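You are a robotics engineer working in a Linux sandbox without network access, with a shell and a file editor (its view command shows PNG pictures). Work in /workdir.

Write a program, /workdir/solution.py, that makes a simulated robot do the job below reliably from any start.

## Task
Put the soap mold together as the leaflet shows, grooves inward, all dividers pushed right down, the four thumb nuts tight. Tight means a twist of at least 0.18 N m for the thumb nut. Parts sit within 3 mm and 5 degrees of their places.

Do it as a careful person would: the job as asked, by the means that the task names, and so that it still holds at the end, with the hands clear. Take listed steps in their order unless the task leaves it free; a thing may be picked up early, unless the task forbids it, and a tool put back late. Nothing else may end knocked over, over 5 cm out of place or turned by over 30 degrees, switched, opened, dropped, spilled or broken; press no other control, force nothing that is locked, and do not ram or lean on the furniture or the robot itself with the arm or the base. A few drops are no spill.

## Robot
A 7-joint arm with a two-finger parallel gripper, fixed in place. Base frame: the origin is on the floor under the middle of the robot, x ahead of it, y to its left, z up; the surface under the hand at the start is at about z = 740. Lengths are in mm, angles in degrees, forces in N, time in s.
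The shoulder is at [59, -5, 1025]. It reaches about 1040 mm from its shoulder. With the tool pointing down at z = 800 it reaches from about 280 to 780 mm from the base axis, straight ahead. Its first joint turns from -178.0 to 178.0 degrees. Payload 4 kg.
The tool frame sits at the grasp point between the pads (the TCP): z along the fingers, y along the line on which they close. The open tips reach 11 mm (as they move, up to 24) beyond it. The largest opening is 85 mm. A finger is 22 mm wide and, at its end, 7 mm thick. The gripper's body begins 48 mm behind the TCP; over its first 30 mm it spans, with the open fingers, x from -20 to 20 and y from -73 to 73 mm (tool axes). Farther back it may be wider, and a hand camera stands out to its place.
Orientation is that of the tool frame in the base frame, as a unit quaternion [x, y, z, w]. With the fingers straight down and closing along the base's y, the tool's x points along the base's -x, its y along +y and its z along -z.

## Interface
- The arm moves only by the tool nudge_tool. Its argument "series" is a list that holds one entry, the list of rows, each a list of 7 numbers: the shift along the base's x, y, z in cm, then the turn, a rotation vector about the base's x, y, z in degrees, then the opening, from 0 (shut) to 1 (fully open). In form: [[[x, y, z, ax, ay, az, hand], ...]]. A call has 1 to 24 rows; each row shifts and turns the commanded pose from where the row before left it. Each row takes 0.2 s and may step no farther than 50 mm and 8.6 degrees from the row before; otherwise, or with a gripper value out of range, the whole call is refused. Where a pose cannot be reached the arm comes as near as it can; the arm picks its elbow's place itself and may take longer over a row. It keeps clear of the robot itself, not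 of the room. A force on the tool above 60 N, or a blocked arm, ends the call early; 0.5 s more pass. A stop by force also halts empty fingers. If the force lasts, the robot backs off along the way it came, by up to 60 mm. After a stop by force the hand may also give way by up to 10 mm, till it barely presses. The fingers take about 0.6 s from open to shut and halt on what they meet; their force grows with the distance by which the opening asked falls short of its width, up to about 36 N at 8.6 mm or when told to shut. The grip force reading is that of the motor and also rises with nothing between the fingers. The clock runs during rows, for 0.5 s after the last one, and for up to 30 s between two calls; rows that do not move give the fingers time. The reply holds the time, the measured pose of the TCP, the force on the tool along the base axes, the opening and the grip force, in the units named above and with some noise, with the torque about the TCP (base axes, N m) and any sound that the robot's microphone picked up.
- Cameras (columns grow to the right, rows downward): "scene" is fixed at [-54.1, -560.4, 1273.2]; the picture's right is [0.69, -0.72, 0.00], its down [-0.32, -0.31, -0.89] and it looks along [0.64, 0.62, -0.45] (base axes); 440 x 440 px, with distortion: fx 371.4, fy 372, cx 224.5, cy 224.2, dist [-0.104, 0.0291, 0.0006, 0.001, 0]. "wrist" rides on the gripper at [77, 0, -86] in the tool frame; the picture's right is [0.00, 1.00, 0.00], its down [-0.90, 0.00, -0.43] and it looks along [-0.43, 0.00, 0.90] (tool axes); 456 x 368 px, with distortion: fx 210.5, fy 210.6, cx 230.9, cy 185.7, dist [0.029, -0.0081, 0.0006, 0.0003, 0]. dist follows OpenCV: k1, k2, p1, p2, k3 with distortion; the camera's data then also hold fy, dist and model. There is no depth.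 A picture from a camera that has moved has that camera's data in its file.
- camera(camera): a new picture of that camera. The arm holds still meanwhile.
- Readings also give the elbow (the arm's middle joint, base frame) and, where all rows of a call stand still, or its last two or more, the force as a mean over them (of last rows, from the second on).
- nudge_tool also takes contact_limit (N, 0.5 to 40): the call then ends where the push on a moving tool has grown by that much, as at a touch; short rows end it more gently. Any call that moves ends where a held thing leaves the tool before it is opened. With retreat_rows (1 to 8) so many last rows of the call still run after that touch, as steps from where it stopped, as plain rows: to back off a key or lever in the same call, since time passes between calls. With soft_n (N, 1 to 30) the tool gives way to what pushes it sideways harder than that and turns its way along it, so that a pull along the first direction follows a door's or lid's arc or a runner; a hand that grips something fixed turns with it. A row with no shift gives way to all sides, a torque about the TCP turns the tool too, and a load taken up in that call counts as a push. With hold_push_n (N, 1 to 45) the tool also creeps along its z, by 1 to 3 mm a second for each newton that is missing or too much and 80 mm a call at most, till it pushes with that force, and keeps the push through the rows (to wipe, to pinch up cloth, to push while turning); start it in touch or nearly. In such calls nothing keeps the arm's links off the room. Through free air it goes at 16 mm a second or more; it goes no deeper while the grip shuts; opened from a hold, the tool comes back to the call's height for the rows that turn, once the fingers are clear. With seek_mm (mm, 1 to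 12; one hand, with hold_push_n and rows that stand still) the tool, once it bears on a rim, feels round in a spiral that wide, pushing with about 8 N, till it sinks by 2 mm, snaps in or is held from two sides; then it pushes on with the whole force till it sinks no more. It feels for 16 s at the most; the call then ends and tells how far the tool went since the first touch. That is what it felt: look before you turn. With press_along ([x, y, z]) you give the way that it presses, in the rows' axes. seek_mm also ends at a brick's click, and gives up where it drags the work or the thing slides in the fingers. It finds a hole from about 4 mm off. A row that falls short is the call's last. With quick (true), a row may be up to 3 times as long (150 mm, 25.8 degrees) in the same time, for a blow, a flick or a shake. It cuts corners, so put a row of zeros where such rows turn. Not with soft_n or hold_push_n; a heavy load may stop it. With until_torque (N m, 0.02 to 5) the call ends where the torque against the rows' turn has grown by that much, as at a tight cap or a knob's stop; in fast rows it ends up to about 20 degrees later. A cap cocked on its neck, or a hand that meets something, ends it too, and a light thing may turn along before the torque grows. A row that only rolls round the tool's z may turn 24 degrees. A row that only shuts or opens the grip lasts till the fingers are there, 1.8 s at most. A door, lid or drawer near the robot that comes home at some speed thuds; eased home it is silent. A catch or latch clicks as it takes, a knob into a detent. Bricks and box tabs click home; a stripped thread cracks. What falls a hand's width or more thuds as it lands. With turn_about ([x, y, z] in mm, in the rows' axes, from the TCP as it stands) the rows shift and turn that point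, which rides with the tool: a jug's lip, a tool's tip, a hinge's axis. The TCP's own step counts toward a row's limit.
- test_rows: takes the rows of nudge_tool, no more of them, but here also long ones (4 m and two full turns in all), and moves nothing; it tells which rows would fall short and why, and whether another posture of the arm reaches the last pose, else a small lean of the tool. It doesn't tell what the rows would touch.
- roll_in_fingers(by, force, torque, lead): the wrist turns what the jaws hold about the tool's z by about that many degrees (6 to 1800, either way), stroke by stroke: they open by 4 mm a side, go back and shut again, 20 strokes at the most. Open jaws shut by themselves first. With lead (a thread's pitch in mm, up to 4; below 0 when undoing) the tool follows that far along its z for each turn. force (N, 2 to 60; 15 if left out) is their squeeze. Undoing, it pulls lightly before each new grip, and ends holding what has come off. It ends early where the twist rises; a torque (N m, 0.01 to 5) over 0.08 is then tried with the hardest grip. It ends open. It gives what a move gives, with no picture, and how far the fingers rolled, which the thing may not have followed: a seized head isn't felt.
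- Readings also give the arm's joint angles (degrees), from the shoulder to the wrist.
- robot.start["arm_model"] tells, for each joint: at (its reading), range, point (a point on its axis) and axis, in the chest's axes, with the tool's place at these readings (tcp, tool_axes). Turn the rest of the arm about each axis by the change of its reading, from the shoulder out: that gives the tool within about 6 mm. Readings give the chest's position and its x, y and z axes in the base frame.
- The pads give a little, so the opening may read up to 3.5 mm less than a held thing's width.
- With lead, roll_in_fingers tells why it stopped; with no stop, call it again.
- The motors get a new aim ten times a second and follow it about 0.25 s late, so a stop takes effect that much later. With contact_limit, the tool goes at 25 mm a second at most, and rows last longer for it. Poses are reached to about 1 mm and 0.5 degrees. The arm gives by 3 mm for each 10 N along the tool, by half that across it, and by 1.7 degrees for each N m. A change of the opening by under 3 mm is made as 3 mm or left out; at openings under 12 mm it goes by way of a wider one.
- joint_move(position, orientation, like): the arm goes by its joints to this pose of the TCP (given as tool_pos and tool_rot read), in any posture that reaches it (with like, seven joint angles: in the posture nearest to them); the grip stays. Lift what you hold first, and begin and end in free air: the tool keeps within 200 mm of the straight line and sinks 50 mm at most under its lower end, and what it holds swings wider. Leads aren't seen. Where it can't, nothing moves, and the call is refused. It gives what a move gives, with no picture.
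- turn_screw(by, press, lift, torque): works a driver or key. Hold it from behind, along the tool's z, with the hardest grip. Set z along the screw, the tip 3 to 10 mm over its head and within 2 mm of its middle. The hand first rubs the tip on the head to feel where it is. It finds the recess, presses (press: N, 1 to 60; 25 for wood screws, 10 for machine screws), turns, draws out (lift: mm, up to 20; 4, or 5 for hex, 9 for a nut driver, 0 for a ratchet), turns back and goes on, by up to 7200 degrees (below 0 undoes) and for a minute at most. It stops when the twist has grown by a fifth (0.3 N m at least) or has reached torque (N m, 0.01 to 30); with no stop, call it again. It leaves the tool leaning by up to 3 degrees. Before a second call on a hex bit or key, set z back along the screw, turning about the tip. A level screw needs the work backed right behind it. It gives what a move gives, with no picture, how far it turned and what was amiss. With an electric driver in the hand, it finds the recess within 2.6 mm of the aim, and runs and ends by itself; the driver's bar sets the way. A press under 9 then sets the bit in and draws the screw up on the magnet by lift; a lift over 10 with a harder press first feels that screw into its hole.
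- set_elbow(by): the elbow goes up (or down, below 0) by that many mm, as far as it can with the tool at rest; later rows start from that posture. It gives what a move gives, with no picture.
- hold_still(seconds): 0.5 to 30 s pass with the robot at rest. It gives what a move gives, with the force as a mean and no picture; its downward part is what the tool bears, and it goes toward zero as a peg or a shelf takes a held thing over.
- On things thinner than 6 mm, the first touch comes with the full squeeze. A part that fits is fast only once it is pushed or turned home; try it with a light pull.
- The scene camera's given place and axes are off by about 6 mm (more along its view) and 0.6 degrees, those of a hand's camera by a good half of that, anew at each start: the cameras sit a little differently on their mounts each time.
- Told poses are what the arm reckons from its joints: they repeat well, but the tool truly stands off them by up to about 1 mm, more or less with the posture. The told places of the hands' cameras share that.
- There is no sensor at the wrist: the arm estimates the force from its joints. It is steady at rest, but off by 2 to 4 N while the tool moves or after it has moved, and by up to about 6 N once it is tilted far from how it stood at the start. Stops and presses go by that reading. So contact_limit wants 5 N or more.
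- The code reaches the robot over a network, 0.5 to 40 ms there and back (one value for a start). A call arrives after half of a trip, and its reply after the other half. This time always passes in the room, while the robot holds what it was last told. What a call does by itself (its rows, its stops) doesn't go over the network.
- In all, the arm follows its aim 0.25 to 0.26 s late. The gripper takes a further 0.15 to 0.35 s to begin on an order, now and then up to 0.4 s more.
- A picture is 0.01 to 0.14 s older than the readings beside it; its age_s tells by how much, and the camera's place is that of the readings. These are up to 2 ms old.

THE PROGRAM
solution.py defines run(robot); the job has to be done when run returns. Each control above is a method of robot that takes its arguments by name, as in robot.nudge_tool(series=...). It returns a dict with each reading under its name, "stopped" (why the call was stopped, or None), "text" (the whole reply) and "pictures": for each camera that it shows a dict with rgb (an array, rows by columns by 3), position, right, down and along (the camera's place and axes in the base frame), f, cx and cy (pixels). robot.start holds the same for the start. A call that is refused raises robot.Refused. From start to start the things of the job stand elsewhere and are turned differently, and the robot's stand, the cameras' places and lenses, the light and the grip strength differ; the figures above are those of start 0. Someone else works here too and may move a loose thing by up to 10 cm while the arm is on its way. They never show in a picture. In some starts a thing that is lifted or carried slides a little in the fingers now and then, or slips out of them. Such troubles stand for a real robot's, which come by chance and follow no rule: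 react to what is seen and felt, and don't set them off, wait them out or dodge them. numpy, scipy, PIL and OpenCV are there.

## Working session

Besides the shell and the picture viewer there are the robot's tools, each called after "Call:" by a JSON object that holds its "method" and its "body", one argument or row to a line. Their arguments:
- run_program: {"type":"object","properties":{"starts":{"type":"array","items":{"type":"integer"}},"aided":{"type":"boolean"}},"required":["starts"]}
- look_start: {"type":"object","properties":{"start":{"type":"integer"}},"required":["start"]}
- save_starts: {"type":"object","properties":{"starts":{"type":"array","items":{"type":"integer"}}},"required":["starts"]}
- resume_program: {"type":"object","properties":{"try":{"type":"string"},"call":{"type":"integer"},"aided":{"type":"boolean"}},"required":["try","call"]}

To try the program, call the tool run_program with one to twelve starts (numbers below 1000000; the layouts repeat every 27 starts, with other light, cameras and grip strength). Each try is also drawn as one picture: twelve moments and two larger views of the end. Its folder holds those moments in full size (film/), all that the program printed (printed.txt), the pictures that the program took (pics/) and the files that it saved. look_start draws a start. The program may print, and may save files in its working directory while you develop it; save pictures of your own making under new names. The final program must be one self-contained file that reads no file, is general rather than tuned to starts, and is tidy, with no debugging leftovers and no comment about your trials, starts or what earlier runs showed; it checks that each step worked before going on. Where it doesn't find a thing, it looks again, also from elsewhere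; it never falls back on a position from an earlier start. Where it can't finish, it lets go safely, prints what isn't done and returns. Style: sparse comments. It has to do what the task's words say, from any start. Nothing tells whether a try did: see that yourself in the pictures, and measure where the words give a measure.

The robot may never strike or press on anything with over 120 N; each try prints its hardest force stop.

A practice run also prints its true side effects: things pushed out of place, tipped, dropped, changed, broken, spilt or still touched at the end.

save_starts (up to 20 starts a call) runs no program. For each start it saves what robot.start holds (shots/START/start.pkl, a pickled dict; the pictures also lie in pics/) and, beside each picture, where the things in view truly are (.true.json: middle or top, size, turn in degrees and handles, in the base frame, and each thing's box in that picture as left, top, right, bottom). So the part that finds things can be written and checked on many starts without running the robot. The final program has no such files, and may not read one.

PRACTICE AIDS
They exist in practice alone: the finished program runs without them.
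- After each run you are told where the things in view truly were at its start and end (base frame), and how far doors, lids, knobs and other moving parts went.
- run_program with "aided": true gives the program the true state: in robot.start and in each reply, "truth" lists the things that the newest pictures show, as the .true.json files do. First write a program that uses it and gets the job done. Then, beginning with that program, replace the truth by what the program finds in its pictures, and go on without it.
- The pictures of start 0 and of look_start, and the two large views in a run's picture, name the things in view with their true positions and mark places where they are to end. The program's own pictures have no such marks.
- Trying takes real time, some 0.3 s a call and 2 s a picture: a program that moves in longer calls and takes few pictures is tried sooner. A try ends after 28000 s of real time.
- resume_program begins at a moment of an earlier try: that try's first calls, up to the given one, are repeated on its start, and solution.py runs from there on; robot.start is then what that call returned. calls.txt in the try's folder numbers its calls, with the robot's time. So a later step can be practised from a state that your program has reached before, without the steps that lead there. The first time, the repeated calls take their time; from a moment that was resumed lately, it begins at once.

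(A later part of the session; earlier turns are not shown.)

```bash
cd /workdir && sed -n 1,400p src/50_job.py
```

```text
# ---------------------------------------------------------------- the mold

class Seat:
    """Where a part belongs on the base.

    rims are the heights over that at which its tips, `tip` from its middle, must find an opening; rest is
    a place beside the seat where it can be pressed level; lead keeps a tip off the bottom of its groove.
    """

    def __init__(self, shape, place, rest, rims, tip=0.0, lead=0.0):
        self.shape, self.T, self.rest, self.rims, self.tip, self.lead = shape, flat(*place), rest, rims, tip, lead
        self.part = None


def seats():
    top, both = BASE_H + WALL_H, (-1, 1)
    return ([Seat(SIDE, (0, s * STUD_Y, BASE_H, 90 + 90 * s), (12, 0, STUD_TOP - BASE_H), STUD_STEPS - BASE_H, STUD_X)
             for s in both]
            + [Seat(END, (s * END_X, 0, BASE_H, 90 * s), (0, 13, WALL_H), [WALL_H], END.length / 2, 2.0) for s in both]
            + [Seat(LONG, (0, -s * LONG_Y, BASE_H, 90 + 90 * s), (0, STUD_Y - LONG_Y, WALL_H), [WALL_H], LONG.length / 2, 1.5)
               for s in both]
            + [Seat(CROSS, (s * CROSS_X, 0, BASE_H, 90), (6, 12, WALL_H), [WALL_H], CROSS.length / 2, 0.5) for s in (0, -1, 1)]
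            + [Seat(BATTEN, (s * STUD_X, 0, top, 90), (0, 65 * s, 0), STUD_STEPS - top, STUD_Y) for s in both]
            + [Seat(NUT, (x, y, top + BATTEN_H), (0, -0.45 * y, 0), [NUT_H]) for x, y in (STUDS[i] for i in (0, 3, 1, 2))])


# offsets (along the part, away from the blocked tip; across it) that are tried in turn
GROOVE_FEELERS = [(0, 0), (0.8, 0.5), (0.8, -0.5), (1.8, 0), (1, 2), (1, -2), (2.8, 0.5), (2.2, -2), (2.2, 2), (-1, 0), (3.8, 0)]
HOLE_FEELERS = [(0, 0)] + [(r * np.cos(a), r * np.sin(a)) for r, count, first in ((1.3, 6, 0), (2.4, 6, 0.5), (2.6, 6, 0), (3.6, 12, 0.5))
                           for a in (np.argsort(np.arange(count) % 2, kind='stable') + first) * 2 * np.pi / count]
WIGGLES = [(0, 0)] + [(s * b, s * a) for b, a in ((0, 0.6), (0.7, 0), (0, 1.2), (0.7, 0.9), (0.7, -0.9), (1.4, 0))
                      for s in (1, -1)]
# offsets through which a tip is swung on a rim until it drops in
GROOVE_SWING = [(0.7, 1.3), (-0.7, 1.3), (-0.7, -1.3), (0.7, -1.3)]
HOLE_SWING = [(along, way * across) for along, way in ((0, 1), (1.1, -1), (-1.1, 1)) for across in (-3.5, 0, 3.5)]
THREAD_H = 6.0
TORQUE = 0.3


def headroom(shape):
    """The clearance under a carried part that allows for its sliding down in the fingers."""
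    return min(shape.height, 32) + 12


class Job:
    def __init__(self, robot):
        self.arm, self.seats = Arm(robot), seats()
        self.untested = [s for s in self.seats if s.shape is NUT]
        self.board = self.base = None
        self.held = self.grip = self.full_grip = self.span = self.origin = None
        self.loose, self.views, self.surveys, self.white = [], [], 0, np.ones(3, np.float32)
        self.homes, self.pushes, self.attempt, self.random = {}, [], 0, np.random.default_rng(0)

    @property
    def placed(self):
        return [s.part for s in self.seats if s.part]

    @property
    def scene(self):
        return [self.base] + self.placed + self.loose

    def whim(self):
        """A chance cost, so that a step that failed is not done in the same way again."""
        return self.random.uniform(0, 15 * self.attempt)

    def obstacles(self, but=None):
        return [Part(BOARD, self.board), Part(RACKS, self.board), Part(POSTS, self.base.T)] + [
            p for p in self.scene if p is not but]

    def floor(self, xy):
        """The height of the table, the board or the mold at this place."""
        tops = [TABLE_Z]
        for part in [Part(BOARD, self.board), self.base] + self.placed:
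            local, boxes = apply(inv(part.T), (*xy, 0))[:2], part.shape.boxes
            tops += list(part.T[2, 3] + boxes[((boxes[:, 0, :2] < local) & (local < boxes[:, 1, :2])).all(1), 1, 2])
        return max(tops)

    # ------------------------------------------------------------ moving and looking

    def go(self, T, z=TRAVEL_Z):
        """To T, over everything on the table."""
        arm, here = self.arm, self.arm.aimed
        z += 55 * max(abs(here[2, 1]), abs(T[2, 1]))
        if self.held:
            hang = max(A[2, 3] - apply(A @ self.grip, self.held.shape.points)[:, 2].min() for A in (here, T))
            z = max(z, BOARD_Z + STUD_TOP + 20 + hang)
        near = norm((T - here)[:2, 3]) < 15 and norm(difference(here, T)[3:]) < 8
        stop = arm.move(*([] if near else [raised(A, z) for A in (here, T) if A[2, 3] < z - 1]), T)
        if stop == OUT_OF_REACH:
            arm.move(raised(arm.aimed, z + 60))
            arm.unfold(raised(T, z + 60))
            stop = arm.move(T)
        if not stop and norm((arm.T - T)[:3, 3]) > 3:
            log('   LAG', difference(arm.T, T))  #DBG
            arm.follow([T] * 3)
            arm.aimed = arm.T
            stop = arm.move(T)
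        if stop:
            raise Trouble('the arm was stopped on its way')
        self.check_held()

    def look_at(self, point, eye_z=1000.0):
        if self.board is not None:
            point = apply(self.board, np.clip(apply(inv(self.board), point), (-480, -250, 0), (540, 130, 100)))
        if self.held:
            self.go(vantage(point, eye_z + 70, self.arm.mount, (10, 0)))
        else:
            self.arm.asked = FULL_OPENING
            self.go(vantage(point, eye_z, self.arm.mount))
        return self.look()

    def look(self):
        view = self.arm.look()
        view.soft *= self.white
        if self.held:
            self.held.T = view.hand @ self.grip
            view.carried = [Part(self.held.shape, self.held.T)]
        keep_view(view)  #DBG
        return view

    def spot_base(self):
        """The base's rough pose, and the views that it took."""
        self.arm.unfold(aim((500, 80, 1020), 0, 25))
        views = []
        for y in (None, -150, 330):
            views.append(self.look() if y is None else self.look_at(np.array([650, y, BOARD_Z]), 1120))
            bases = [Part(BASE, flat(x, y, BOARD_Z, yaw - 180))
                     for x, y, yaw in Plan(views, BASE, BOARD_Z + BASE_H, WORK_AREA).rectangles(*LINER, 3)]
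            for base in bases:
                fit(views, [base], (10, 10, 6, 0.5, 0.5, 5), view_error=FIXED)
                log('    cand', describe(base))  #DBG
            base = max(bases, key=lambda p: p.support, default=None)
            if base and base.support > 0.5:
                return Part(BASE, flat(*base.T[:2, 3], BOARD_Z, yaw_of(base.T))), views
        raise Trouble('the base is not in sight')

    def find_base(self):
        """Finds the base, and corrects the camera's mount and colours on it."""
        for _ in range(3):
            rough, views = self.spot_base()
            for offset, side, lean in (((-90, -170, 930), 0, 15), ((-30, -50, 895), 100, 0), ((-100, 0, 900), 0, 30),
                                       ((-40, 0, 885), 0, 0), ((-30, 50, 895), -100, 0), ((-90, 170, 930), 0, 15)):
                self.go(raised(aim(rough.T[:3, 3] * [1, 1, 0] + offset, side, lean), 0), 880)
                views.append(self.look())
            before = self.arm.mount.copy()  #DBG
            self.base = calibrate(views, rough)
            log('base', describe(self.base), 'mount', untwist(inv(before) @ self.arm.mount))  #DBG
            if self.base.support > 0.5:
                break
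        if self.base.support < 0.35:
            raise Trouble('the base could not be measured')
        self.base.T = flat(*self.base.T[:3, 3], yaw_of(self.base.T))
        liner = apply(self.base.T, [(x, y, BASE_H) for x in (-70, 0, 70) for y in (-50, 0, 50)])
        self.white = 220 / np.median(np.vstack([v.colours(liner, []) for v in views]), axis=0).astype(np.float32)
        for view in views:
            view.soft *= self.white
        self.views = views

    def missing(self, shape):
        return sum(s.shape is shape and not s.part for s in self.seats) - sum(p.shape is shape for p in self.loose)

    def survey(self):
        """Looks over the whole table, each time from other places, for the parts that are missing."""
        anchor = flat(*apply(self.base.T, (0, -35, 0))[:2], BOARD_Z, -90) if self.board is None else self.board
        dx, dy = ((0, 0), (45, 60), (-45, -50), (0, 100))[self.surveys % 4]
        views = [] if self.surveys else self.views
        self.surveys += 1
        for x, y in ((215, 0), (410, 30), (110, -135), (-110, -135), (-235, -40), (-400, 30), (-260, 70)):
            views.append(self.look_at(apply(anchor, (x + dx, y + dy, 20)), 1040))
        if self.surveys > 1:
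            views += self.mold_views()
        for shape in (END, LONG, CROSS, SIDE, BATTEN, NUT):
            if shape is SIDE and self.board is None:
                self.board = self.board_under_racks()
                if self.board is None:
                    return
            if self.missing(shape) > 0:
                props = self.obstacles() if self.surveys > 1 and self.board is not None else ()
                self.loose += find(shape, views, self.table_area(), self.scene, self.floor, self.missing(shape), props)
        for p in self.loose:  #DBG
            log('  loose', describe(p))  #DBG

    def find_dropped(self, shape, T):
        """Looks for a part that left the fingers at T; a board that lies flat is taken to point the same way."""
        views = [self.look_at(np.r_[T[:2, 3] + offset, 770], 1030) for offset in ((0, -60), (50, 0), (0, 60), (-50, 0))]
        found = find(shape, views, self.table_area(T[:3, 3], 220), self.scene, self.floor, 1, self.obstacles())
        for part in found:
            if shape in (SIDE, END) and abs(part.T[2, 2]) < 0.1 and part.T[:3, 0] @ T[:3, 0] < 0:
                part.T = part.T @ about_middle(shape, 180 * Y)
        self.loose += found
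        log('  DROPPED', T[:3, 3], *map(describe, found))  #DBG

    def table_area(self, point=SHOULDER, reach=1000):
        """The part of the table that lies within this reach of a point."""
        if self.board is None:
            return WORK_AREA
        corners = np.sort(apply(self.board, [(x, y, 0) for x in TABLE_AREA[::2] for y in TABLE_AREA[1::2]])[:, :2], axis=0)
        low, high = corners[:2].mean(0), corners[2:].mean(0)
        return np.clip(around(np.clip(point[:2], low, high), reach), [*low, *low], [*high, *high])

    def board_under_racks(self):
        boards = [flat(*p.T[:2, 3], BOARD_Z, wrap(2 * yaw_of(p.T)) / 2 - 90) @ flat(-slot, 0, 0)
                  for p in self.loose for slot in RACK_SLOTS[p.shape.name]]

        def misfit(T):
            return sum(min(20, *(norm(apply(T, (x, 0, 0))[:2] - p.T[:2, 3]) for x in RACK_SLOTS[p.shape.name]))
                       for p in self.loose)
        return min(boards, key=misfit) if len(self.loose) > 2 else None

    def shift_mold(self, T):
        change = flat(*T[:2, 3], BOARD_Z, yaw_of(T)) @ inv(self.base.T)
        for part in [self.base] + self.placed:
            part.T = change @ part.T

    def drawn_mold(self):
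        """The mold so far as one rigid part, with everything exactly in its seat."""
        return merged([self.base] + [Part(s.shape, self.base.T @ s.T) for s in self.seats if s.part])

    def track_mold(self, views, start=None):
        """Corrects the mold's pose as a whole; tells whether the views bear it out."""
        mold = self.drawn_mold()
        if start is not None:
            mold.T = start
        fit(views, [mold], (5, 5, 0.1, 0.05, 0.05, 2), self.loose, (4, 2.5, 1.5, 1.5))
        log('  track', describe(mold), 'moved', untwist(inv(self.base.T) @ mold.T))  #DBG
        if mold.support > 0.5:
            self.shift_mold(mold.T)
        return mold.support > 0.5

    def search_mold(self, views):
        """Finds the mold anew, by its liner or by the top of a side."""
        area, starts = around(self.base.T[:2, 3], 240), []
        if self.seats[0].part:
            for x, y, yaw in Plan(views, SIDE, BOARD_Z + BASE_H + WALL_H, area).rectangles(SIDE.length, SIDE.width, 4):
                starts += [flat(x, y, BOARD_Z, yaw - 180) @ flat(0, s * STUD_Y, 0) for s in (-1, 1)]
        for x, y, yaw in Plan(views, BASE, BOARD_Z + BASE_H, area).rectangles(*LINER, 2):
            starts.append(flat(x, y, BOARD_Z, yaw - 180))
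        molds = [Part(self.drawn_mold().shape, T) for T in starts]
        for mold in molds:
            fit(views, [mold], (10, 10, 0.5, 0.05, 0.05, 4), reaches=(6, 4, 2.5, 1.5), view_error=FIXED)
            log('    cand', describe(mold))  #DBG
        return bool(molds) and self.track_mold(views, max(molds, key=lambda p: p.support).T)

    def mold_views(self, spread=60, eye_z=1000):
        points = [apply(self.base.T, (x, -10, 60)) for x in (-spread, spread)]
        return [self.look_at(p, eye_z) for p in sorted(points, key=lambda p: norm(p - self.arm.aimed[:3, 3]))]

    def check_mold(self):
        """Measures the mold and each part in it."""
        for spread, eye_z in ((60, 1000), (130, 1060), (30, 1120)):
            views = self.mold_views(spread, eye_z)
            if self.track_mold(views):
                break
            if self.search_mold(views):
                views = self.mold_views()
                if self.track_mold(views):
                    break
        else:
            raise Trouble('the mold is not in sight')
        for seat in self.seats:
            if seat.part:
                seat.part.T = self.base.T @ seat.T
        fit(views, [self.base] + self.placed, [(1, 1, 0.1, 0, 0, 0.3)] + [
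            (1, 0.7, 1.5, 0.7, 0.5 * (p.shape is not NUT), 0.3 * (p.shape is not NUT)) for p in self.placed],
            self.loose, (3, 2, 1.5, 1.5))
        log('   base', describe(self.base))  #DBG
        log('   high', *['%.1f/%.2f' % (self.excess(s), s.part.support) for s in self.seats if s.part])  #DBG
        return views

    def excess(self, seat):
        """How far the higher tip of a placed part stands above its seat."""
        T = inv(self.base.T @ seat.T) @ seat.part.T
        return T[2, 3] + abs(T[2, 0]) * seat.shape.length / 2

    def mold_stayed(self, view):
        mold = merged([self.base] + self.placed)
        fit([view], [mold], (5, 5, 0.1, 0.05, 0.05, 2), self.loose, view_error=2 * VIEW_ERROR)
        moved = untwist(inv(self.base.T) @ mold.T)
        log('  stayed', describe(mold), 'moved', moved)  #DBG
        return mold.support > 0.4 and norm(moved[:2]) < 3.5 and abs(moved[5]) < 1

    def mold_lies(self, view):
        """Whether the mold is seen to lie flat on the board."""
        molds = [merged([self.base] + self.placed) for _ in range(2)]
        for mold, reaches in zip(molds, ((4, 2.5, 1.5), (12, 9, 6, 4, 2.5, 1.5))):
            fit([view], [mold], (8, 8, 15, 5, 5, 2), self.loose, reaches, FIXED)
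        mold = max(molds, key=lambda p: p.support)
        log('  lies', describe(mold))  #DBG
        return mold.support > 0.48 and (tilt_of(mold.T) < 2 or mold.T[2, 3] < BOARD_Z + 3)

    def inspect(self, part):
        """Measures a loose part from close by; it may have been moved."""
        self.loose.remove(part)
        shape = part.shape
        for eye_z in (985, 985, 1060, 985):
            along, across = (turn(Z * yaw_of(part.T)) * (0.15 * shape.length, 35, 0)).T[:2]
            if shape is NUT:
                along, across = X * 15, Y * 50
            points = [middle(part) + s * (along + across) for s in (-1, 1)]
            views = [self.look_at(p, eye_z) for p in sorted(points, key=lambda p: norm(p - self.arm.aimed[:3, 3]))]
            near = refine(part, views, self.scene, self.floor)
            props = self.obstacles() if fallen(part) else ()
            trust = near.support * poise(near, props)
            log('  near', describe(near), poise(near, props))  #DBG
            if trust < 0.75:
                others = find(shape, views, self.table_area(middle(part), 140), self.scene, self.floor, 1, props)
                near = others[0] if others and others[0].support > trust + 0.05 else near
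            if shape is not NUT and 0.3 < near.support < 0.9:
                near = slid(near, views, self.scene)
                log('  slid', describe(near))  #DBG
            if credible(near, self.scene):
                settled, part = norm(middle(near) - middle(part)) < 40 and eye_z < 1000, near
                if settled and part.support * poise(part, props) > 0.52:
                    self.loose.append(part)
                    self.level(part, views)
                    return part, views
        raise Trouble(f'the {shape.name} is not where it was')

    def level(self, part, views):
        """Measures a part that stands squarely on the board or the table with that known."""
        floor = self.floor(middle(part)[:2])
        if tilt_of(part.T) < {NUT: 8, BATTEN: 1.5}.get(part.shape, 2) and abs(part.T[2, 3] - floor) < 3.5:
            part.T = flat(*middle(part)[:2], floor, yaw_of(part.T))
            part.slack = (4, 4, 0.3, 0.05, 0.05, 2 * (part.shape is not NUT))
        if part.shape.notches and not fallen(part) and facing(part, views, self.scene) < 0:
            part.T = part.T @ HALF_TURN
        fit(views, [part], part.slack, self.scene, (2.5, 1.5, 1.5))
        log('  level', describe(part), part.slack[2])  #DBG

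    # ------------------------------------------------------------ picking and laying down

    def has_room(self, hand):
        """Whether the hand and the wrist stay over the table."""
        ends = apply(inv(self.board), apply(hand, [(0, 0, 0), (0, 0, -WRIST_TO_TCP)]))
        return (ends[:, 0] - (35, 55)).min() > TABLE_AREA[0] and (ends[:, :2] < TABLE_AREA[2:]).all()

    def plan_grasp(self, part, grasps, goals=()):
        """The best of these grasps that is clear and also serves at one of the goals, and that goal."""
        options = []
        for G, goal in product(grasps, goals or [None]):
            ends = [part.T @ G.hand] + ([goal @ G.squared] if goals else [])
            if all(reachable(shifted(T, Z * z)) for T, top in zip(ends, (45, 90)) for z in (0, top)) and self.has_room(ends[0]):
                strain = sum(0.1 * abs(lean_and_roll(T)[1]) + max(0, norm(wrist_of(T)) - 705) for T in ends)
                options.append((G.cost + strain + self.whim(), G, goal))
        others, studs = self.obstacles(part), [Part(POSTS, self.base.T)]
        for _, G, goal in sorted(options, key=lambda o: o[0]):
            hand, span = part.T @ G.hand, span_of(part.shape, G.squared)
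            if goals and (clearance(goal @ G.squared, span + 12, studs) < 4 if goal[2, 2] > 0.5
                          else clearance(goal @ G.squared, span + 12, others) < 2):
                continue
            for opening in G.opening + np.array([16, 9]):
                way = [(hand, o) for o in np.linspace(opening, span, 3)]
                if fallen(part) or abs(hand[2, 1]) > 0.1:
                    out = way_out(part, hand)
                    way += [(shifted(hand, 22 * out), opening)] + [(shifted(hand, 45 * out + Z * z), max(opening, 50)) for z in (0, 40)]
                if all(clearance(T, o, others) > 0.7 for T, o in way):
                    return G._replace(opening=opening), goal
        return None, None

    def rack_places(self, shape):
        return [self.homes[shape], self.homes[shape] @ HALF_TURN] if shape in self.homes else []

    def perches(self, part):
        """Poses flat across the near side's top from which a part can be taken by its faces."""
        studs = apply(self.base.T, [(x, y, BASE_H + WALL_H + 2) for x, y in STUDS])
        for x, yaw in product((80, 40, 0), (60, -60, 90, -90)):
            perch = Part(part.shape, self.base.T @ flat(np.copysign(x, yaw), -STUD_Y, BASE_H + WALL_H, yaw) @ laid_flat(part))
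            if gap(studs, perch).min() > 11 and self.plan_grasp(perch, face_grasps(perch), self.rack_places(part.shape))[0]:
                yield perch.T

    def plan_nut_grasp(self, nut):
        """A grasp from which the nut can be turned upright, or halfway there."""
        axis, options = nut.T[:3, 2], []
        ways = range(-90, 91, 15) if abs(axis[2]) > 0.99 else heading(axis) + np.array([0, 180])
        for way, lean in product(ways, NUT_LEANS):
            cost = min(unrest(inv(aim((0, 0, 0), way, lean)) @ nut.T, then) for then in NUT_LEANS) + 0.8 * abs(lean)
            for opening, depth in product((42, 37), (9, 6, 4.5, 3, 1.5)):
                T = nut_grasp(nut, way, lean, depth)
                if reachable(T) and reachable(shifted(T, Z * 45)) and self.has_room(T):
                    fit_cost = 0.1 * abs(wrap(way)) + 3 * abs(depth - 6 - abs(lean) / 15) - opening
                    options.append((cost + fit_cost + self.whim() / 3, T, opening))
        others = self.obstacles(nut)
        for room, (_, T, opening) in product((1.7, 0.7), sorted(options, key=lambda o: o[0])):
            if clearance(T, opening, others) > room:
                along = unit(np.cross(axis, T[:3, 1]))
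                nut.T = pose(nut.T[:3, 3], np.c_[along, np.cross(axis, along), axis])
                nut.slack = nut.slack if axis[2] > 0.99 else (2, 2, 2, 2, 2, 0)
                return Grasp(inv(nut.T) @ T, inv(nut.T) @ T, opening, 0)
        return None

    def pick(self, part, views, G):
        arm, shape = self.arm, part.shape
        out, span = way_out(part, part.T @ G.hand), span_of(shape, G.squared)
        by_edges, exact = abs(G.squared[2, 1]) > 0.5, np.allclose(G.hand, G.squared) and not fallen(part)
        arm.asked = max(G.opening, 50)
        self.go(shifted(part.T @ G.hand, 45 * out))
        view, again = self.look(), Part(shape, part.T)
        fit([view], [again], (2, 2, 0.5, 0.2, 0.2, 0.5), [p for p in self.scene if p is not part], (4, 2.5, 1.5), FIXED)
```

```bash
cd /workdir && sed -n 401,780p src/50_job.py
```

```text
        log('  above', describe(again))  #DBG
        if again.support < min(0.5, 0.6 * part.support) and not fallen(part):
            raise Trouble(f'the {shape.name} is not where it was')
        fit(views + [view], [part], part.slack, self.scene, (3, 2, 1.5))
        part.T = arm.T @ inv(view.hand) @ part.T
        log('  found', describe(part))  #DBG
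        arm.grip(G.opening)
        goal = part.T @ G.hand
        blocked = arm.move(shifted(goal, 36 * out), goal, step=12, contact_limit=12)
        if not blocked:
            if by_edges and arm.slide(-6 * out, step=3, contact_limit=6):
                arm.slide(1.5 * out)
            arm.grip(0)
        rep(arm, '  gripped', goal)  #DBG
        if blocked or not span - 4.2 < arm.opening < (span + 2.2 if exact else G.opening - 5):
            arm.grip(G.opening)
            arm.move(shifted(goal, 45 * out), step=15)
            raise Trouble(f'the fingers did not get hold of the {shape.name}')
        self.loose.remove(part)
        self.held, self.origin, self.full_grip, self.span = part, part.T, inv(G.squared), span
        if shape.name in RACK_SLOTS and not fallen(part) and part.T[2, 3] < BOARD_Z + 4:
            self.homes[shape] = flat(*part.T[:2, 3], BOARD_Z, yaw_of(part.T))
        # the pads square the part and set it in the middle; only in their plane is it as it was seen
        self.grip = twist(untwist(inv(arm.T) @ goal) * (1, 0, 1, 0, 1, 0)) @ self.full_grip
        arm.slide(Z * 45, step=15)
        self.check_held()
        if abs(arm.T[2, 1]) > 0.1 and shape not in (BATTEN, NUT) and not by_edges:
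            self.go(raised(flat(*part.T[:2, 3], TRAVEL_Z, yaw_of(part.T)) @ G.squared, 0))

    def check_held(self):
        if self.held and self.arm.opening < max(1.5, self.span - 5):
            raise Dropped('a part slipped out of the fingers')

    def release(self, rise=50):
        arm, part = self.arm, self.held
        arm.slide(Z * max(0.0, arm.T[2, 3] - arm.aimed[2, 3] - 1))
        part.T, self.held = arm.T @ self.grip, None
        arm.grip(arm.opening + 12)
        arm.move(raised(arm.aimed, arm.aimed[2, 3] + rise), step=20)
        return part

    def free_places(self, shape, near, others):
        """Poses on the board with room for this shape and the fingers, the best first."""
        deep = int(170 - max(30, 0.4 * shape.length))
        spots = apply(self.board, [(x, y, 0) for x in range(-410, 411, 10) for y in range(-deep, min(deep, 100) + 1, 10)])
        spine = np.linspace(-0.5, 0.5, 9)[:, None] * (shape.length - shape.width) * self.board[:3, 1] + Z * 8
        room = np.min([gap(spots[:, None] + spine, p).min(1) + 10 * (p.shape is RACKS)
                       for p in others if p.shape is not BOARD], axis=0) - shape.width / 2
        cost = np.linalg.norm(spots - near, axis=1) + 40 * np.maximum(0, 35 - room)
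        return [flat(*spots[i], yaw_of(self.board) + 90) for i in np.argsort(cost) if room[i] > 12]

    def lay_down(self, place, slot=None):
        """Lowers the held part on to a place, or feels it into a rack's slot."""
        arm, shape = self.arm, self.held.shape
        self.go(shifted(place, Z * headroom(shape)) @ inv(self.grip))
        if not (slot and self.feel_in(slot, place, 0)):
            arm.slide(-Z * (self.height_over(place) + 6), step=5, contact_limit=7)
        rep(arm, '  laid down', place @ inv(self.grip))  #DBG
        part = self.release(headroom(shape) + 6)
        part.T = place
        self.loose.append(part)

    def handiest(self, places):
        """Of these poses for the held part, the one that suits the wrist best."""
        return min(places, key=lambda T: (not reachable(T @ inv(self.grip)), abs(lean_and_roll(T @ inv(self.grip))[1])))

    def put_back(self, near=None, keep_clear=()):
        """Frees the hand: the held part goes back to its rack, or on to a free place."""
        shape, near = self.held.shape, self.origin[:3, 3] if near is None else near
        if shape is not NUT and abs(self.grip[1, 2]) > 0.5:
            return self.lay_down(self.origin)
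        if shape in self.homes:
            self.straighten()
            return self.lay_down(self.handiest(self.rack_places(shape)), Seat(shape, (0, 0, 0), None, [RAIL_H], 64))
        turns, others = [pose(), HALF_TURN], self.obstacles() + list(keep_clear)
        if shape is NUT:
            hand = aim((0, 0, 0), 0, min(NUT_LEANS, key=lambda lean: unrest(self.grip, lean)))
            nut = hand @ self.grip
            lowest = min(apply(nut, NUT.points)[:, 2].min(),
                         apply(hand, [(x, 0, tip_length(NUT.width)) for x in (-11, 11)])[:, 2].min() - 1)
            nut = shifted(nut, -np.r_[apply(nut, Z * NUT_H / 2)[:2], lowest])
            turns = [flat(0, 0, 0, way) @ nut for way in (0, 40, -40)]
            log('  lay nut', tilt_of(nut), tilt_of(hand))  #DBG
        for place in self.free_places(shape, near, others):
            for T in (place @ R for R in turns):
                hand = T @ inv(self.grip)
                if (all(reachable(shifted(hand, Z * z), 705) for z in (0, 110))
                        and clearance(shifted(hand, Z * 4), shape.width + 12, others) > 3):
                    return self.lay_down(T)
        self.lay_down(self.origin)

    def graspable(self, part):
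        if part.shape is NUT:
            return bool(self.plan_nut_grasp(part))
        grasps = list(top_grasps(part.shape)) if part.shape is BATTEN or not fallen(part) else list(edge_grasps(part))
        return bool(self.plan_grasp(part, grasps if part.shape is BATTEN else [*grasps, *face_grasps(part)])[0])

    def mold_hand(self):
        """The hand around the near side, between the dividers."""
        hands = [self.seats[0].part.T @ grasp(SIDE, CROSS_X / 2, side, 0, 22) for side in (0, 180)]
        return min(hands, key=lambda T: abs(lean_and_roll(T)[1]))

    def way_apart(self, part):
        """A short shift of the mold, in its own frame, that leaves room to grasp a board beside it; may be None."""
        start, fixed = self.base.T, [Part(RACKS, self.board)] + [p for p in self.loose if p.shape is not NUT]
        if (part.shape is NUT or not self.seats[0].part or self.floor(middle(part)[:2]) > BOARD_Z
                or clearance(self.mold_hand(), SIDE.width + 18, [part]) < 2):
            return None
        for length, way in product((25, 45, 65), (-Y, -X, X)):
            self.shift_mold(start @ pose(length * way))
            rim = apply(self.base.T, BASE.points)
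            free = (apply(inv(self.board), rim)[:, 1].min() > -185 and all(gap(rim, p).min() > 3 for p in fixed)
                    and self.graspable(part))
            self.shift_mold(start)
            if free:
                return length * way
        return None

    def plan_push(self, part):
        """The shut hand behind the part, and a shift that makes the part graspable, or else freer and nearer."""
        others, start, options = self.obstacles(part), part.T, []
        for angle, aside in product(range(0, 360, 45 if part.shape is NUT else 90), (0, 0.35, -0.35)):
            if aside and (angle % 180 == 0 or part.shape is NUT):
                continue
            frame = flat(*middle(part)[:2], 0, yaw_of(start) + angle) @ flat(0, aside * part.shape.length, 0)
            points = apply(inv(frame) @ start, part.shape.points)
            points = points[np.abs(points[:, 1]) < 25]
            rear = points[points[:, 0] < points[:, 0].min() + 3]
            tip = apply(frame, (rear[:, 0].min() - 16, 0, rear[:, 2].min() + 2))
            cost = 150 * abs(aside) + 120 * sum(norm(tip - earlier) < 12 for earlier in self.pushes)
            tips = [aim(tip, yaw_of(frame) + side, lean) for lean in (0, 20, 35) for side in (0, 90, 180, 270)]
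            hands = [shifted(T, Z * FINGER_HALF_WIDTH * abs(T[2, 0])) @ flat(0, 0, -tip_length(0)) for T in tips]
            for length in (15, 30, 50, 75, 100) + ((140, 190, 250) if angle % 180 == 0 else ()):
                way = frame[:3, 0] * (length + 15)
                hands = [T for T in hands if all(reachable(shifted(T, by)) and clearance(shifted(T, by + 3 * Z), 0, others) > 1.5
                                                 for by in (0 * Z, 45 * Z, way / 2, way)) and self.has_room(shifted(T, way))]
                moved = Part(part.shape, shifted(start, frame[:3, 0] * length))
                if not hands or any(overlap(moved, p) for p in others) or apply(inv(self.board), core(moved))[:, 1].min() < -180:
                    break
                part.T = moved.T
                done, part.T = self.graspable(part), start
                room = min(gap(core(moved), p).min() for p in others if p.shape not in (BOARD, RACKS))
                rest = 0.4 * length if done else 350 + max(0, norm(middle(moved)[:2]) - 600) - 2 * min(room, 50) - 0.2 * length
                options.append((cost + rest + self.whim(), tip, hands[0], way))
                if done:
                    break
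        if not options:
            raise Trouble(f'the {part.shape.name} lies where the fingers cannot get at it')
        return min(options, key=lambda o: o[0])[1:]

    def push(self, part):
        arm, (tip, T, way) = self.arm, self.plan_push(part)
        self.pushes.append(tip)
        arm.asked = 0.0
        self.go(shifted(T, Z * 45))
        log('  PUSH', describe(part), way, untwist(T))  #DBG
        if arm.move(shifted(T, -Z * 6), step=5, contact_limit=6):
            arm.slide(Z * 1.2)
        start, ahead = arm.T, unit(way)
        for rise in (0, 3, 3):
            arm.slide(rise * (Z - ahead))
            if not arm.slide(ahead * (min(norm(way), 155) - (arm.T - start)[:3, 3] @ ahead), step=5, contact_limit=15):
                break
        moved = norm((arm.T - start)[:2, 3])
        rep(arm, '  pushed %.0f' % moved, T)  #DBG
        part.T = shifted(part.T, ahead * max(0, moved - 6))
        arm.slide(-4 * ahead)
        arm.slide(Z * 50, step=15)
        self.check_mold()

    def ready(self, part, views, near=None, keep_clear=()):
        """Brings a part that cannot be taken as it lies one step nearer to standing freely."""
        shape, place = part.shape, None
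        if shape is NUT:
            G = self.plan_nut_grasp(part)
        else:
            upright = shape is BATTEN or not fallen(part)
            G = self.plan_grasp(part, top_grasps(shape, SKEWS), self.rack_places(shape))[0] if upright else None
            if not G and shape is not BATTEN:
                G = self.plan_grasp(part, face_grasps(part), self.rack_places(shape))[0]
        if not G and fallen(part) and shape is not BATTEN:
            places = (list(islice(self.perches(part), 3)) if self.seats[0].part else
                      [T @ laid_flat(part) for T in self.free_places(shape, middle(part), self.obstacles(part))[:60:4]])
            G, place = self.plan_grasp(part, edge_grasps(part), places) if places else (None, None)
        log('  READY', describe(part), G and (untwist(G.hand), G.opening, G.cost), place is not None)  #DBG
        if not G:
            way = self.way_apart(part)
            return self.push(part) if way is None else self.drag_mold(way)
        self.pick(part, views, G)
        if place is None:
            self.put_back(near, keep_clear)
        else:
            self.lay_down(place)

    def pull_needed(self):
        """How far the mold has to come toward the robot for the hand to stand upright over every stud."""
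        for pull in range(0, 250, 2):
            studs = apply(self.base.T, [(x, y - pull, STUD_TOP + 40) for x, y in STUDS])
            if (all(norm(wrist_of(aim(p))) < (724 if pull == 0 else 719) for p in studs)
                    and apply(inv(self.board), studs)[:, 1].max() < (145 if pull == 0 else 130)):
                return pull
        raise Trouble('the mold stands out of reach')

    def bring_near(self):
        pull = self.pull_needed()
        if pull:
            self.drag_mold(-Y * pull)

    def drag_mold(self, way):
        """Clears nuts out of the way and drags the mold by its near side; the way is given in the mold's frame."""
        arm, swept = self.arm, Part(BASE, self.base.T @ pose(way))
        log('DRAG', way)  #DBG
        for _ in range(8):
            nuts = [p for p in self.loose if p.shape is NUT and gap(middle(p), swept) < NUT_R + 14]
            if not nuts:
                break
            self.ready(*self.inspect(nuts[0]), None, [swept])
        self.check_mold()
        T, arm.asked = self.mold_hand(), SIDE.width + 18
        self.go(shifted(T, Z * 40))
        if arm.move(T, step=12, contact_limit=12):
            raise Trouble('the fingers met something beside the near side')
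        arm.grip(0)
        start = arm.T
        arm.slide(self.base.T[:3, :3] @ (way + unit(way)), step=6)
        rep(arm, '  pulled', arm.aimed)  #DBG
        self.shift_mold(shifted(self.base.T, (arm.T - start)[:3, 3] * [1, 1, 0]))
        arm.move(arm.T)
        arm.grip(SIDE.width + 18)
        arm.slide(Z * 50, step=20)
        self.check_mold()

    # ------------------------------------------------------------ seating

    def aim_of(self, seat, like):
        """The seat's pose, taken from the parts that it engages, and turned the way of `like`."""
        T = self.base.T @ seat.T
        holders = {END: (SIDE, [(s * END_X, 5, 0) for s in (-1, 1)]), LONG: (END, [(s * LONG_Y, 1.5, 0) for s in (-1, 1)]),
                   CROSS: (LONG, [(s * CROSS_X, 0, 0) for s in (-1, 0, 1)])}
        if seat.shape in holders:
            shape, marks = holders[seat.shape]
            a, b = (min(apply(p.T, np.add(marks, Z * 0.8 * WALL_H)), key=lambda w: norm(w - T[:3, 3]))
                    for p in self.placed if p.shape is shape)
            skew = wrap(2 * (heading(b - a) - yaw_of(T))) / 2
            T = flat(*(a + b)[:2] / 2, T[2, 3], yaw_of(T) + skew * (0.3 if seat.shape is CROSS else 1))
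        if seat.shape is SIDE:
            T = T @ flat(0, -0.3, 0)
        if seat.shape is NUT:
            return flat(*T[:3, 3], heading(T[:3, 3] - SHOULDER))
        return T if T[:3, 0] @ like[:3, 0] > 0 else T @ HALF_TURN

    def rest_of(self, seat, goal):
        return shifted(goal, (self.base.T @ seat.T)[:3, :3] @ seat.rest)

    def hover(self, seat, like):
        """Brings the held part over its rest and checks that the mold is there; gives the seat's pose."""
        for _ in range(4):
            goal = self.aim_of(seat, like)
            if not reachable(shifted(goal, Z * (seat.rims[0] + 5)) @ inv(self.grip), 732):
                raise Trouble('the mold has been moved out of reach')
            T = shifted(self.rest_of(seat, goal), Z * headroom(seat.shape)) @ inv(self.grip)
            self.go(raised(T, 0), max(TRAVEL_Z, T[2, 3]))
            view = self.look_with_part()
            log('   true', truth_of(TRUE_NAME[seat.shape], self.held.T[:3, 3]), 'mine', middle(self.held))  #DBG
            if self.mold_stayed(view):
                return goal
            self.check_mold()
        raise Trouble('the mold keeps moving')

    def look_with_part(self):
        """Takes a picture, and corrects the grip if it shows a side or batten clearly elsewhere in the fingers."""
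        view = self.look()
        if self.held.shape not in (SIDE, BATTEN):
            return view
        pinch, tries, view.carried = self.pinch(), [], []
        for angle, along in product((0, -6, 6, -12, 12), (0, -8, 8, -16, 16)):
            tries.append(Part(self.held.shape, self.held.T @ pose(pinch, turn(Y * angle)) @ pose(along * X - pinch)))
            fit([view], tries[-1:], (6, 0.3, 3, 0.3, 4, 0.3), (), (7, 4, 2.5, 1.5), FIXED)
            if tries[0].support > 0.65:
                break
        best = max(tries, key=lambda p: p.support * min(1, p.seen / (tries[0].seen + 1)))
        off, view.carried = untwist(inv(self.held.T) @ best.T), [best]
        log('   in hand %.2f %.2f' % (tries[0].support, best.support), off)  #DBG
        if best.support > 0.7 and (abs(off[0]) > 2.5 or abs(off[4]) > 5):
            self.grip = self.grip @ twist(off * (1, 0, 1, 0, 1, 0))
            log('   MISGRIP')  #DBG
        return view

    def pinch(self):
        """The middle of the pads' hold, in the held part's frame."""
        shape, hand = self.held.shape, inv(self.grip)
        z = shape.height - min(16, shape.height / 2)
        return hand[:3, 3] + hand[:3, 2] * (z - hand[2, 3]) / hand[2, 2]

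    def pivot(self, angle):
        """Takes into account that the held part has turned between the pads."""
        self.grip = self.grip @ pose(self.pinch(), turn(Y * angle)) @ pose(-self.pinch())

    def settle(self, rest):
        """Presses the held part level on a rest, which tells how it sits in the fingers; mends a slid grip."""
        arm, shape = self.arm, self.held.shape
        for _ in range(3):
            T = rest @ inv(self.grip)
            arm.move(shifted(T, Z * min(arm.aimed[2, 3] - T[2, 3], headroom(shape) - 5)))
            touched = arm.move(shifted(T, -Z * 10), step=5, contact_limit=10)
            self.check_held()
            if not touched:
                return False
            arm.slide(-Z * 6, step=3)
            x = untwist(inv(arm.T @ self.grip) @ rest)
            self.pivot(x[4])
            self.grip = self.grip @ flat(0, 0, rest[2, 3] - (arm.T @ self.grip)[2, 3])
            slid = (inv(self.grip) - inv(self.full_grip))[2, 3]
            log('   settle', x, 'slid %.1f' % slid, 'F', arm.force)  #DBG
            arm.move(shifted(arm.T, -Z * 0.5))
            if -3.5 < slid < min(10, shape.height / 3):
                arm.slide(Z * 5)
                return True
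            arm.grip(max(shape.width + 6, 12.5))
            arm.slide(-Z * (slid - 1), step=5, contact_limit=8)
            arm.grip(0)
            self.grip = self.grip @ flat(0, 0, rest[2, 3] - (arm.T @ self.grip)[2, 3])
            log('   REGRIP', arm.opening)  #DBG
            self.check_held()
            arm.slide(Z * 5)
        return False

    def straighten(self):
        """Levels the held part lengthwise on the near side's top."""
        rest = self.handiest([self.base.T @ flat(0, -STUD_Y, BASE_H + WALL_H, yaw) for yaw in (0, 180)])
        self.go(shifted(rest, Z * headroom(self.held.shape)) @ inv(self.grip))
        return self.settle(rest)

    def lags(self, tip):
        """How much higher than commanded the held part's two tips are."""
        tips = apply(self.grip, [(tip, 0, 0), (-tip, 0, 0)])
        return (apply(self.arm.T, tips) - apply(self.arm.aimed, tips))[:, 2]

    def height_over(self, goal):
        return (self.arm.T @ self.grip)[2, 3] - goal[2, 3]

    def feel_in(self, seat, goal, first, shove=0.0):
        """Feels one tip after the other past each rim and pushes the part home; tells whether it went.

        Once the first tip is in its groove it is drawn against the bottom, by shove more than should be needed.
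        """
        arm, tip = self.arm, seat.tip
        along, across, heights = 0.0, np.zeros(2), np.full(2, seat.rims[0] + 4.0)

        def hand(dx=0.0, dy=0.0):
            sway = across + dy
            slope = np.degrees(np.array([0, heights[1] - heights[0], sway[0] - sway[1]]) / (2 * tip))
            return goal @ pose((along + dx, sway.mean(), heights.mean()), turn(slope)) @ inv(self.grip)

        def passes(i, rim, path):
            swing = [(0, 0)] * 3 + (GROOVE_SWING if seat.lead else HOLE_SWING) + [(0, 0)] * 2
            for moves in (zip(np.r_[2, 2, np.linspace(-1.2, -3.3, len(swing) - 2)], swing), [(-min(6.0, rim - 1), (0, 0))]):
                for height, (dx, dy) in moves:
                    heights[i] = rim + height
                    path.append(hand(dx, dy if seat.lead else dy * np.eye(2)[i]))
                arm.follow(path)
                path, lag = [], self.lags(tip)[i]
                log('    feel', rim, i, height, np.array([along, across[i]]), 'lag', self.lags(tip), 'F', arm.force)  #DBG
                if lag > 1.6:
                    lever_arm, yielded = (1 - 2 * i) * tip - self.pinch()[0], max(0.0, -height - lag - 0.6)
                    self.pivot(-np.degrees(0.7 * yielded * lever_arm / max(abs(lever_arm), tip) ** 2))
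                    return False
            return True

        def sinks(rim, rock):
            if rock:
                heights[:] = self.height_over(goal) - 2.5
                arm.follow([hand(0, rock * np.sin(a) * np.array([1, -1])) for a in np.arange(17) * np.pi / 4])
            for depth in (9, 12):
                heights[:] = max(rim - depth, 1)
                arm.follow([hand()])
            log('    step %.1f' % heights[0], 'rock', rock, 'lag', self.lags(tip), 'F', arm.force)  #DBG
            return self.lags(tip).max() < 2.6

        arm.move(shifted(arm.aimed, Z * max(0.0, hand()[2, 3] - arm.aimed[2, 3])), hand(), step=15)
```

```bash
cd /workdir && sed -n 781,1101p src/50_job.py
```

```text
        for rim in seat.rims:
            heights[:] = rim + 2.5
            if arm.move(hand(), step=5, contact_limit=10):
                return False
            for i in (first, 1 - first):
                away = 2 * i - 1
                centre = (along + away * (seat.lead if i == first else 2 * seat.lead + shove), across[i])
                for back, aside in GROOVE_FEELERS if seat.lead else HOLE_FEELERS[:None if rim == seat.rims[0] else 13]:
                    heights[i] = rim + 2
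                    lifted = hand()
                    along, across[i] = centre[0] + back * away, centre[1] + aside
                    if passes(i, rim, [lifted]):
                        break
                else:
                    return False
            along -= (seat.lead + shove / 2) * away
            if not any(sinks(rim, rock) for rock in ((0, 3.5) if rim > seat.rims[-1] else (0,))):
                return False
        centre = (along, across.copy())
        for back, aside in WIGGLES if seat.shape is CROSS else WIGGLES[:4]:
            heights[:] = self.height_over(goal) + 2 * bool(back or aside)
            along, across = centre[0] + back, centre[1] + aside
            arm.follow([hand()] * 2)
            heights[:] = -4
            arm.move(hand(), step=3, contact_limit=11)
            log('    sink', (back, aside), 'level %.1f' % self.height_over(goal), 'lag', self.lags(tip), 'F', arm.force)  #DBG
            if self.height_over(goal) < 3:
                arm.move(shifted(arm.T, -Z * 10), step=3)
                log('    press', 'level %.1f' % self.height_over(goal), 'lag', self.lags(tip), 'F', arm.force)  #DBG
                if self.height_over(goal) < 1.5:
                    return True
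        return False

    def feel_on(self, seat, goal):
        """Feels the held nut over the stud's tip and down to the thread; tells whether it went."""
        arm, rim = self.arm, seat.rims[0]

        def hand(offset, height):
            return goal @ flat(*offset, height) @ inv(self.grip)

        last = (0, 0)
        arm.move(shifted(arm.aimed, Z * (rim + 4 - self.height_over(goal))), hand(last, rim + 4), step=15)
        for offset in HOLE_FEELERS:
            arm.follow([hand(last, rim + 2)] + [hand(offset, rim + z) for z in (2, 2, -1, -4)])
            last = offset
            log('    feel nut', np.array(offset), 'level %.1f' % self.height_over(goal), 'F', arm.force)  #DBG
            if self.height_over(goal) < rim - 2.2:
                arm.move(hand(offset, THREAD_H - 3), step=2)
                log('    thread', 'level %.1f' % self.height_over(goal), 'F', arm.force)  #DBG
                if self.height_over(goal) < THREAD_H + 2:
                    return True
        return False

    def shake_down(self, goal):
        """Nudges a part that hangs on the studs to and fro between open fingers; tells whether it slid down."""
        arm = self.arm
        arm.move(arm.T)
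        for along in (1.2, -2.4, 1.2, 0):
            arm.grip(self.span + 4)
            sweep = np.linspace(3, 6.5, 21) * np.sin(np.arange(21) * np.pi / 4)
            arm.follow([shifted(arm.aimed, goal[:3, 1] * aside) for aside in sweep])
            if self.held.shape is BATTEN:
                return True
            arm.grip(0)
            log('   SHAKE', arm.opening)  #DBG
            if arm.opening < self.span - 5:
                return True
            arm.slide(goal[:3, 0] * along)
        return False

    def withdraw(self, seat, goal):
        """Lifts the held part straight out of its seat; tells whether it came away without the mold."""
        arm, low, rise = self.arm, self.arm.T, seat.rims[0] + 25 - self.height_over(goal)
        for sway in (0, 1.5, 3):
            steps = np.linspace(0, rise, int(abs(rise) / (3 if sway else 8)) + 2)
            arm.follow([shifted(low, Z * z + goal[:3, 1] * sway * np.sin(z / 2)) for z in steps])
            if seat.shape is NUT or self.mold_lies(self.look_with_part()):
                return True
            log('   HOOKED')  #DBG
            arm.move(shifted(low, -Z * 2), step=5)
        return False

    def insert(self, seat, like):
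        """Brings the held part into its seat, a nut only on to its thread; gives the seat's pose.

        A part that has stuck on its way down is left there, to be pressed home.
        """
        for attempt in range(4):
            level = attempt > 0 and seat.shape in (END, CROSS) and self.straighten()
            goal = self.hover(seat, like)
            first = (attempt + ((goal @ inv(self.grip))[:3, 0] @ goal[:3, 0] < 0)) % 2
            shove = attempt * (seat.shape in (END, LONG))
            felt = level or self.settle(self.rest_of(seat, goal))
            if felt and (self.feel_on(seat, goal) if seat.shape is NUT else self.feel_in(seat, goal, int(first), shove)):
                return goal
            log('   FAILED', truth_of(TRUE_NAME[seat.shape], self.held.T[:3, 3]), 'mine', middle(self.held))  #DBG
            self.check_held()
            on_studs = felt and len(seat.rims) > 1 and self.height_over(goal) < seat.rims[1] + 4
            if on_studs and self.shake_down(goal) or not self.withdraw(seat, goal):
                return goal
            self.check_mold()
        raise Trouble(f'the {seat.shape.name} does not go in')

    def press_down(self, seat):
        """Presses on a placed part with the fingertips; gives how far it still stands above its seat."""
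        arm, shape, excess = self.arm, seat.shape, []
        arm.asked = 0.0
        for x in (0,) if shape is NUT else (-0.3 * shape.length, 0.3 * shape.length):
            top = apply(self.base.T @ seat.T, (x, 0, shape.height))
            T = aim(top + Z * (tip_length(0) - 1), heading(top))
            self.go(raised(shifted(T, Z * 30), 0), 890)
            arm.move(shifted(T, -Z * 5), step=5, contact_limit=10)
            arm.slide(-Z * 8, step=3)
            excess.append(arm.T[2, 3] - T[2, 3])
            arm.slide(Z * 35)
        log('  PRESS', shape.name, np.array(excess))  #DBG
        return max(excess)

    def verify(self, newest):
        """Presses down whatever looks high; the newest part counts as loose again if it stays so or faces out."""
        views, part, fault = self.check_mold(), newest.part, None
        for seat in self.seats:
            if seat.part and seat.shape is not NUT and (
                    self.excess(seat) > 2 or part.support < 0.5 if seat is newest else self.excess(seat) > 3.5):
                if self.press_down(seat) > 2 and seat is newest:
                    fault = 'is not right down'
        if (part.shape.notches and facing(part, views, self.scene) < 0
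                and facing(part, views + self.mold_views(110, 985), self.scene) < -0.06):
            part.T, fault = part.T @ HALF_TURN, 'has its grooves outward'
        if fault:
            self.loose.append(part)
            newest.part = None
            raise Trouble(f'the {part.shape.name} {fault}')

    # ------------------------------------------------------------ nuts

    def nut_hand(self, seat, height, roll=0.0):
        """The hand around a nut that is this high over its seat, with the fingertips clear of the batten."""
        p = np.r_[seat.part.T[:2, 3], (self.base.T @ seat.T)[2, 3] + height + 6 + tip_length(NUT.width) - 1]
        return aim(p, heading(p - SHOULDER) + roll)

    def cinch(self, seat, height):
        """Turns a nut on with the hardest grip; tells whether it became so tight that the pads slipped.

        The fingers part as they climb a corner of the nut, which takes about twice the twist asked for.
        """
        arm, openings, slipped = self.arm, [], 0
        arm.move(self.nut_hand(seat, height, 75))
        arm.grip(0)
        if arm.opening < NUT.width - 6:
            seat.part = None
            raise Dropped('a nut is not on its stud')
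        while len(openings) < 30 and slipped < 7 and not arm.spin(-5):
            openings.append(arm.opening)
            slipped += bool(slipped or arm.opening > min(openings) + 1.15)
        log('  cinch', slipped, openings, 'yaw', self.look() and truth_of('thumb nut', seat.part.T[:3, 3]))  #DBG
        arm.grip(NUT.width + 10)
        return slipped == 7

    def screw(self, seat, height, loose=True):
        """Runs the nut between the fingers down from this height; tells whether it came tight at the bottom."""
        arm, tight = self.arm, False
        for _ in range(8):
            if loose:
                rolled, stop = arm.roll(720, TORQUE)
                height -= rolled / 360
                loose = not stop and height > 0.05
                arm.slide(Z * (self.nut_hand(seat, max(0.0, height)) - arm.aimed)[2, 3])
            else:
                tight = self.cinch(seat, max(0.0, height))
                if tight or height < -2:
                    break
                height, loose = height - 0.4, True
        log('  screwed', height, tight)  #DBG
        arm.move(raised(arm.aimed, arm.aimed[2, 3] + 40), step=20)
        return tight and height < 1.5

    def tighten(self, seat):
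        """Feels whether a nut is on its stud, right down and tight, and makes it so."""
        arm = self.arm
        for attempt in range(4):
            height = max(0.0, self.press_down(seat))
            arm.asked = NUT.width + 14
            T = self.nut_hand(seat, height)
            self.go(shifted(T, Z * 25), 890)
            if arm.move(T, step=8, contact_limit=10):
                raise Trouble('the fingers met something beside a nut')
            if attempt > 1 and height > 2:
                height -= arm.roll(-432, 2 * TORQUE)[0] / 360
            if self.screw(seat, height, attempt > 1):
                return
        raise Trouble('a nut does not come tight')

    # ------------------------------------------------------------ steps

    def next_loose(self, seat):
        """The part to take for this seat: first what lies on the mold, then what has fallen and can be raised."""
        goal = self.base.T @ seat.T

        def rank(part):
            clear = (np.abs(apply(inv(self.base.T), core(part))[:, :2]) > (160, 115)).any(1).all()
            flipped = part.shape is END and part.T[:3, 0] @ goal[:3, 0] < 0
            return clear, fallen(part) != bool(self.seats[0].part), flipped, norm((part.T - goal)[:3, 3]) + 5 * self.whim()

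        for looks in range(4):
            parts = [p for p in self.loose if p.shape is seat.shape]
            if parts and self.board is not None and (looks or self.missing(seat.shape) <= 0):
                return min(parts, key=rank)
            if looks < 3:
                self.survey()
        raise Trouble(f'no {seat.shape.name} is in sight')

    def fetch(self, seat):
        """Picks up a part for this seat; gives the pose in which it is to go there."""
        part, goal = self.next_loose(seat), self.base.T @ seat.T
        for _ in range(6):
            part, views = self.inspect(part)
            if part.shape is NUT:
                G, way = self.plan_nut_grasp(part), goal
            else:
                G, way = self.plan_grasp(part, top_grasps(part.shape),
                                         [goal] if part.shape in (SIDE, END) else [goal, goal @ HALF_TURN])
            if not G:
                self.ready(part, views, goal[:3, 3])
                part = part if self.seats[0].part else self.next_loose(seat)
                continue
            log('  plan', untwist(G.hand @ inv(aim((0, 0, 0)))), G.opening)  #DBG
            self.pick(part, views, G)
            if part.shape is not NUT or unrest(self.grip, 0) < 2.5:
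                return way
            self.put_back()
        raise Trouble(f'the {seat.shape.name} cannot be taken')

    def fill(self, seat):
        if self.seats[0].part:
            self.bring_near()
        goal = self.insert(seat, self.fetch(seat))
        if seat.shape is NUT:
            seat.part, self.held = self.held, None
            seat.part.T = goal
            keep_job(self, 'nut')  #DBG
            if not self.screw(seat, THREAD_H):
                self.check_mold()
                self.tighten(seat)
        else:
            seat.part = self.release()
            seat.part.T = goal
        self.verify(seat)

    def free_hand(self):
        """Lays down what is held and lifts the hand clear."""
        arm = self.arm
        if self.held:
            self.put_back()
        arm.grip(max(arm.asked, arm.opening + 10))
        arm.move(raised(arm.aimed, TRAVEL_Z), step=20)

    def recover(self, trouble):
        """Frees the hand and looks for what has fallen; fallen parts that keep failing are looked for anew."""
        lost, self.held = (self.held, None) if isinstance(trouble, Dropped) else (None, self.held)
        last = lost and self.arm.T @ self.grip
        self.free_hand()
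        self.check_mold()
        if lost:
            self.find_dropped(lost.shape, last)
        elif self.attempt in (3, 5):
            self.loose = [p for p in self.loose if not fallen(p)]

    def assemble(self):
        """Fills the seats in their order and then goes over the nuts once more."""
        troubles, trouble = Counter(), None
        while self.untested:
            seat = next((s for s in self.seats if not s.part), self.untested[0])
            log('=== seat', self.seats.index(seat), seat.shape.name, 'call', self.arm.robot.calls, self.arm.reading['joint angles'])  #DBG
            keep_job(self, '%d_%d' % (self.seats.index(seat), self.arm.robot.calls))  #DBG
            self.attempt = troubles[seat]
            try:
                if trouble:
                    self.recover(trouble)
                    trouble = None
                if seat.part:
                    self.bring_near()
                    self.tighten(seat)
                    self.check_mold()
                    self.untested.remove(seat)
                else:
                    self.fill(seat)
            except (Trouble, ValueError) as error:
                log('RETRY', error, '' if isinstance(error, Trouble) else traceback.format_exc())  #DBG
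                trouble, troubles[seat] = error, self.attempt + 1
                if self.attempt > 6:
                    raise

    def give_up(self):
        """Lets go: on a free place if it can, else on whatever is underneath."""
        try:
            self.free_hand()
        except Trouble:
            if self.held:
                self.arm.slide(Z * (TABLE_Z - self.arm.aimed[2, 3]), step=5, contact_limit=7)
            self.held = None
            self.free_hand()

    def undone(self):
        empty = Counter(s.shape.name for s in self.seats if not s.part)
        return [f'{count} x {name} to put in' for name, count in empty.items()] + [f'{len(self.untested)} x nut to make tight']


def run(robot):
    robot = Spy(robot)  #DBG
    job = Job(robot)
    try:
        job.find_base()
        job.survey()
        job.assemble()
        print('The mold is assembled and its four nuts are tight.')
    except Exception as error:
        log('TROUBLE', traceback.format_exc())  #DBG
        print(f'Stopped: {error}. Not done: {", ".join(job.undone())}.')
        with suppress(Exception):
            job.give_up()
```

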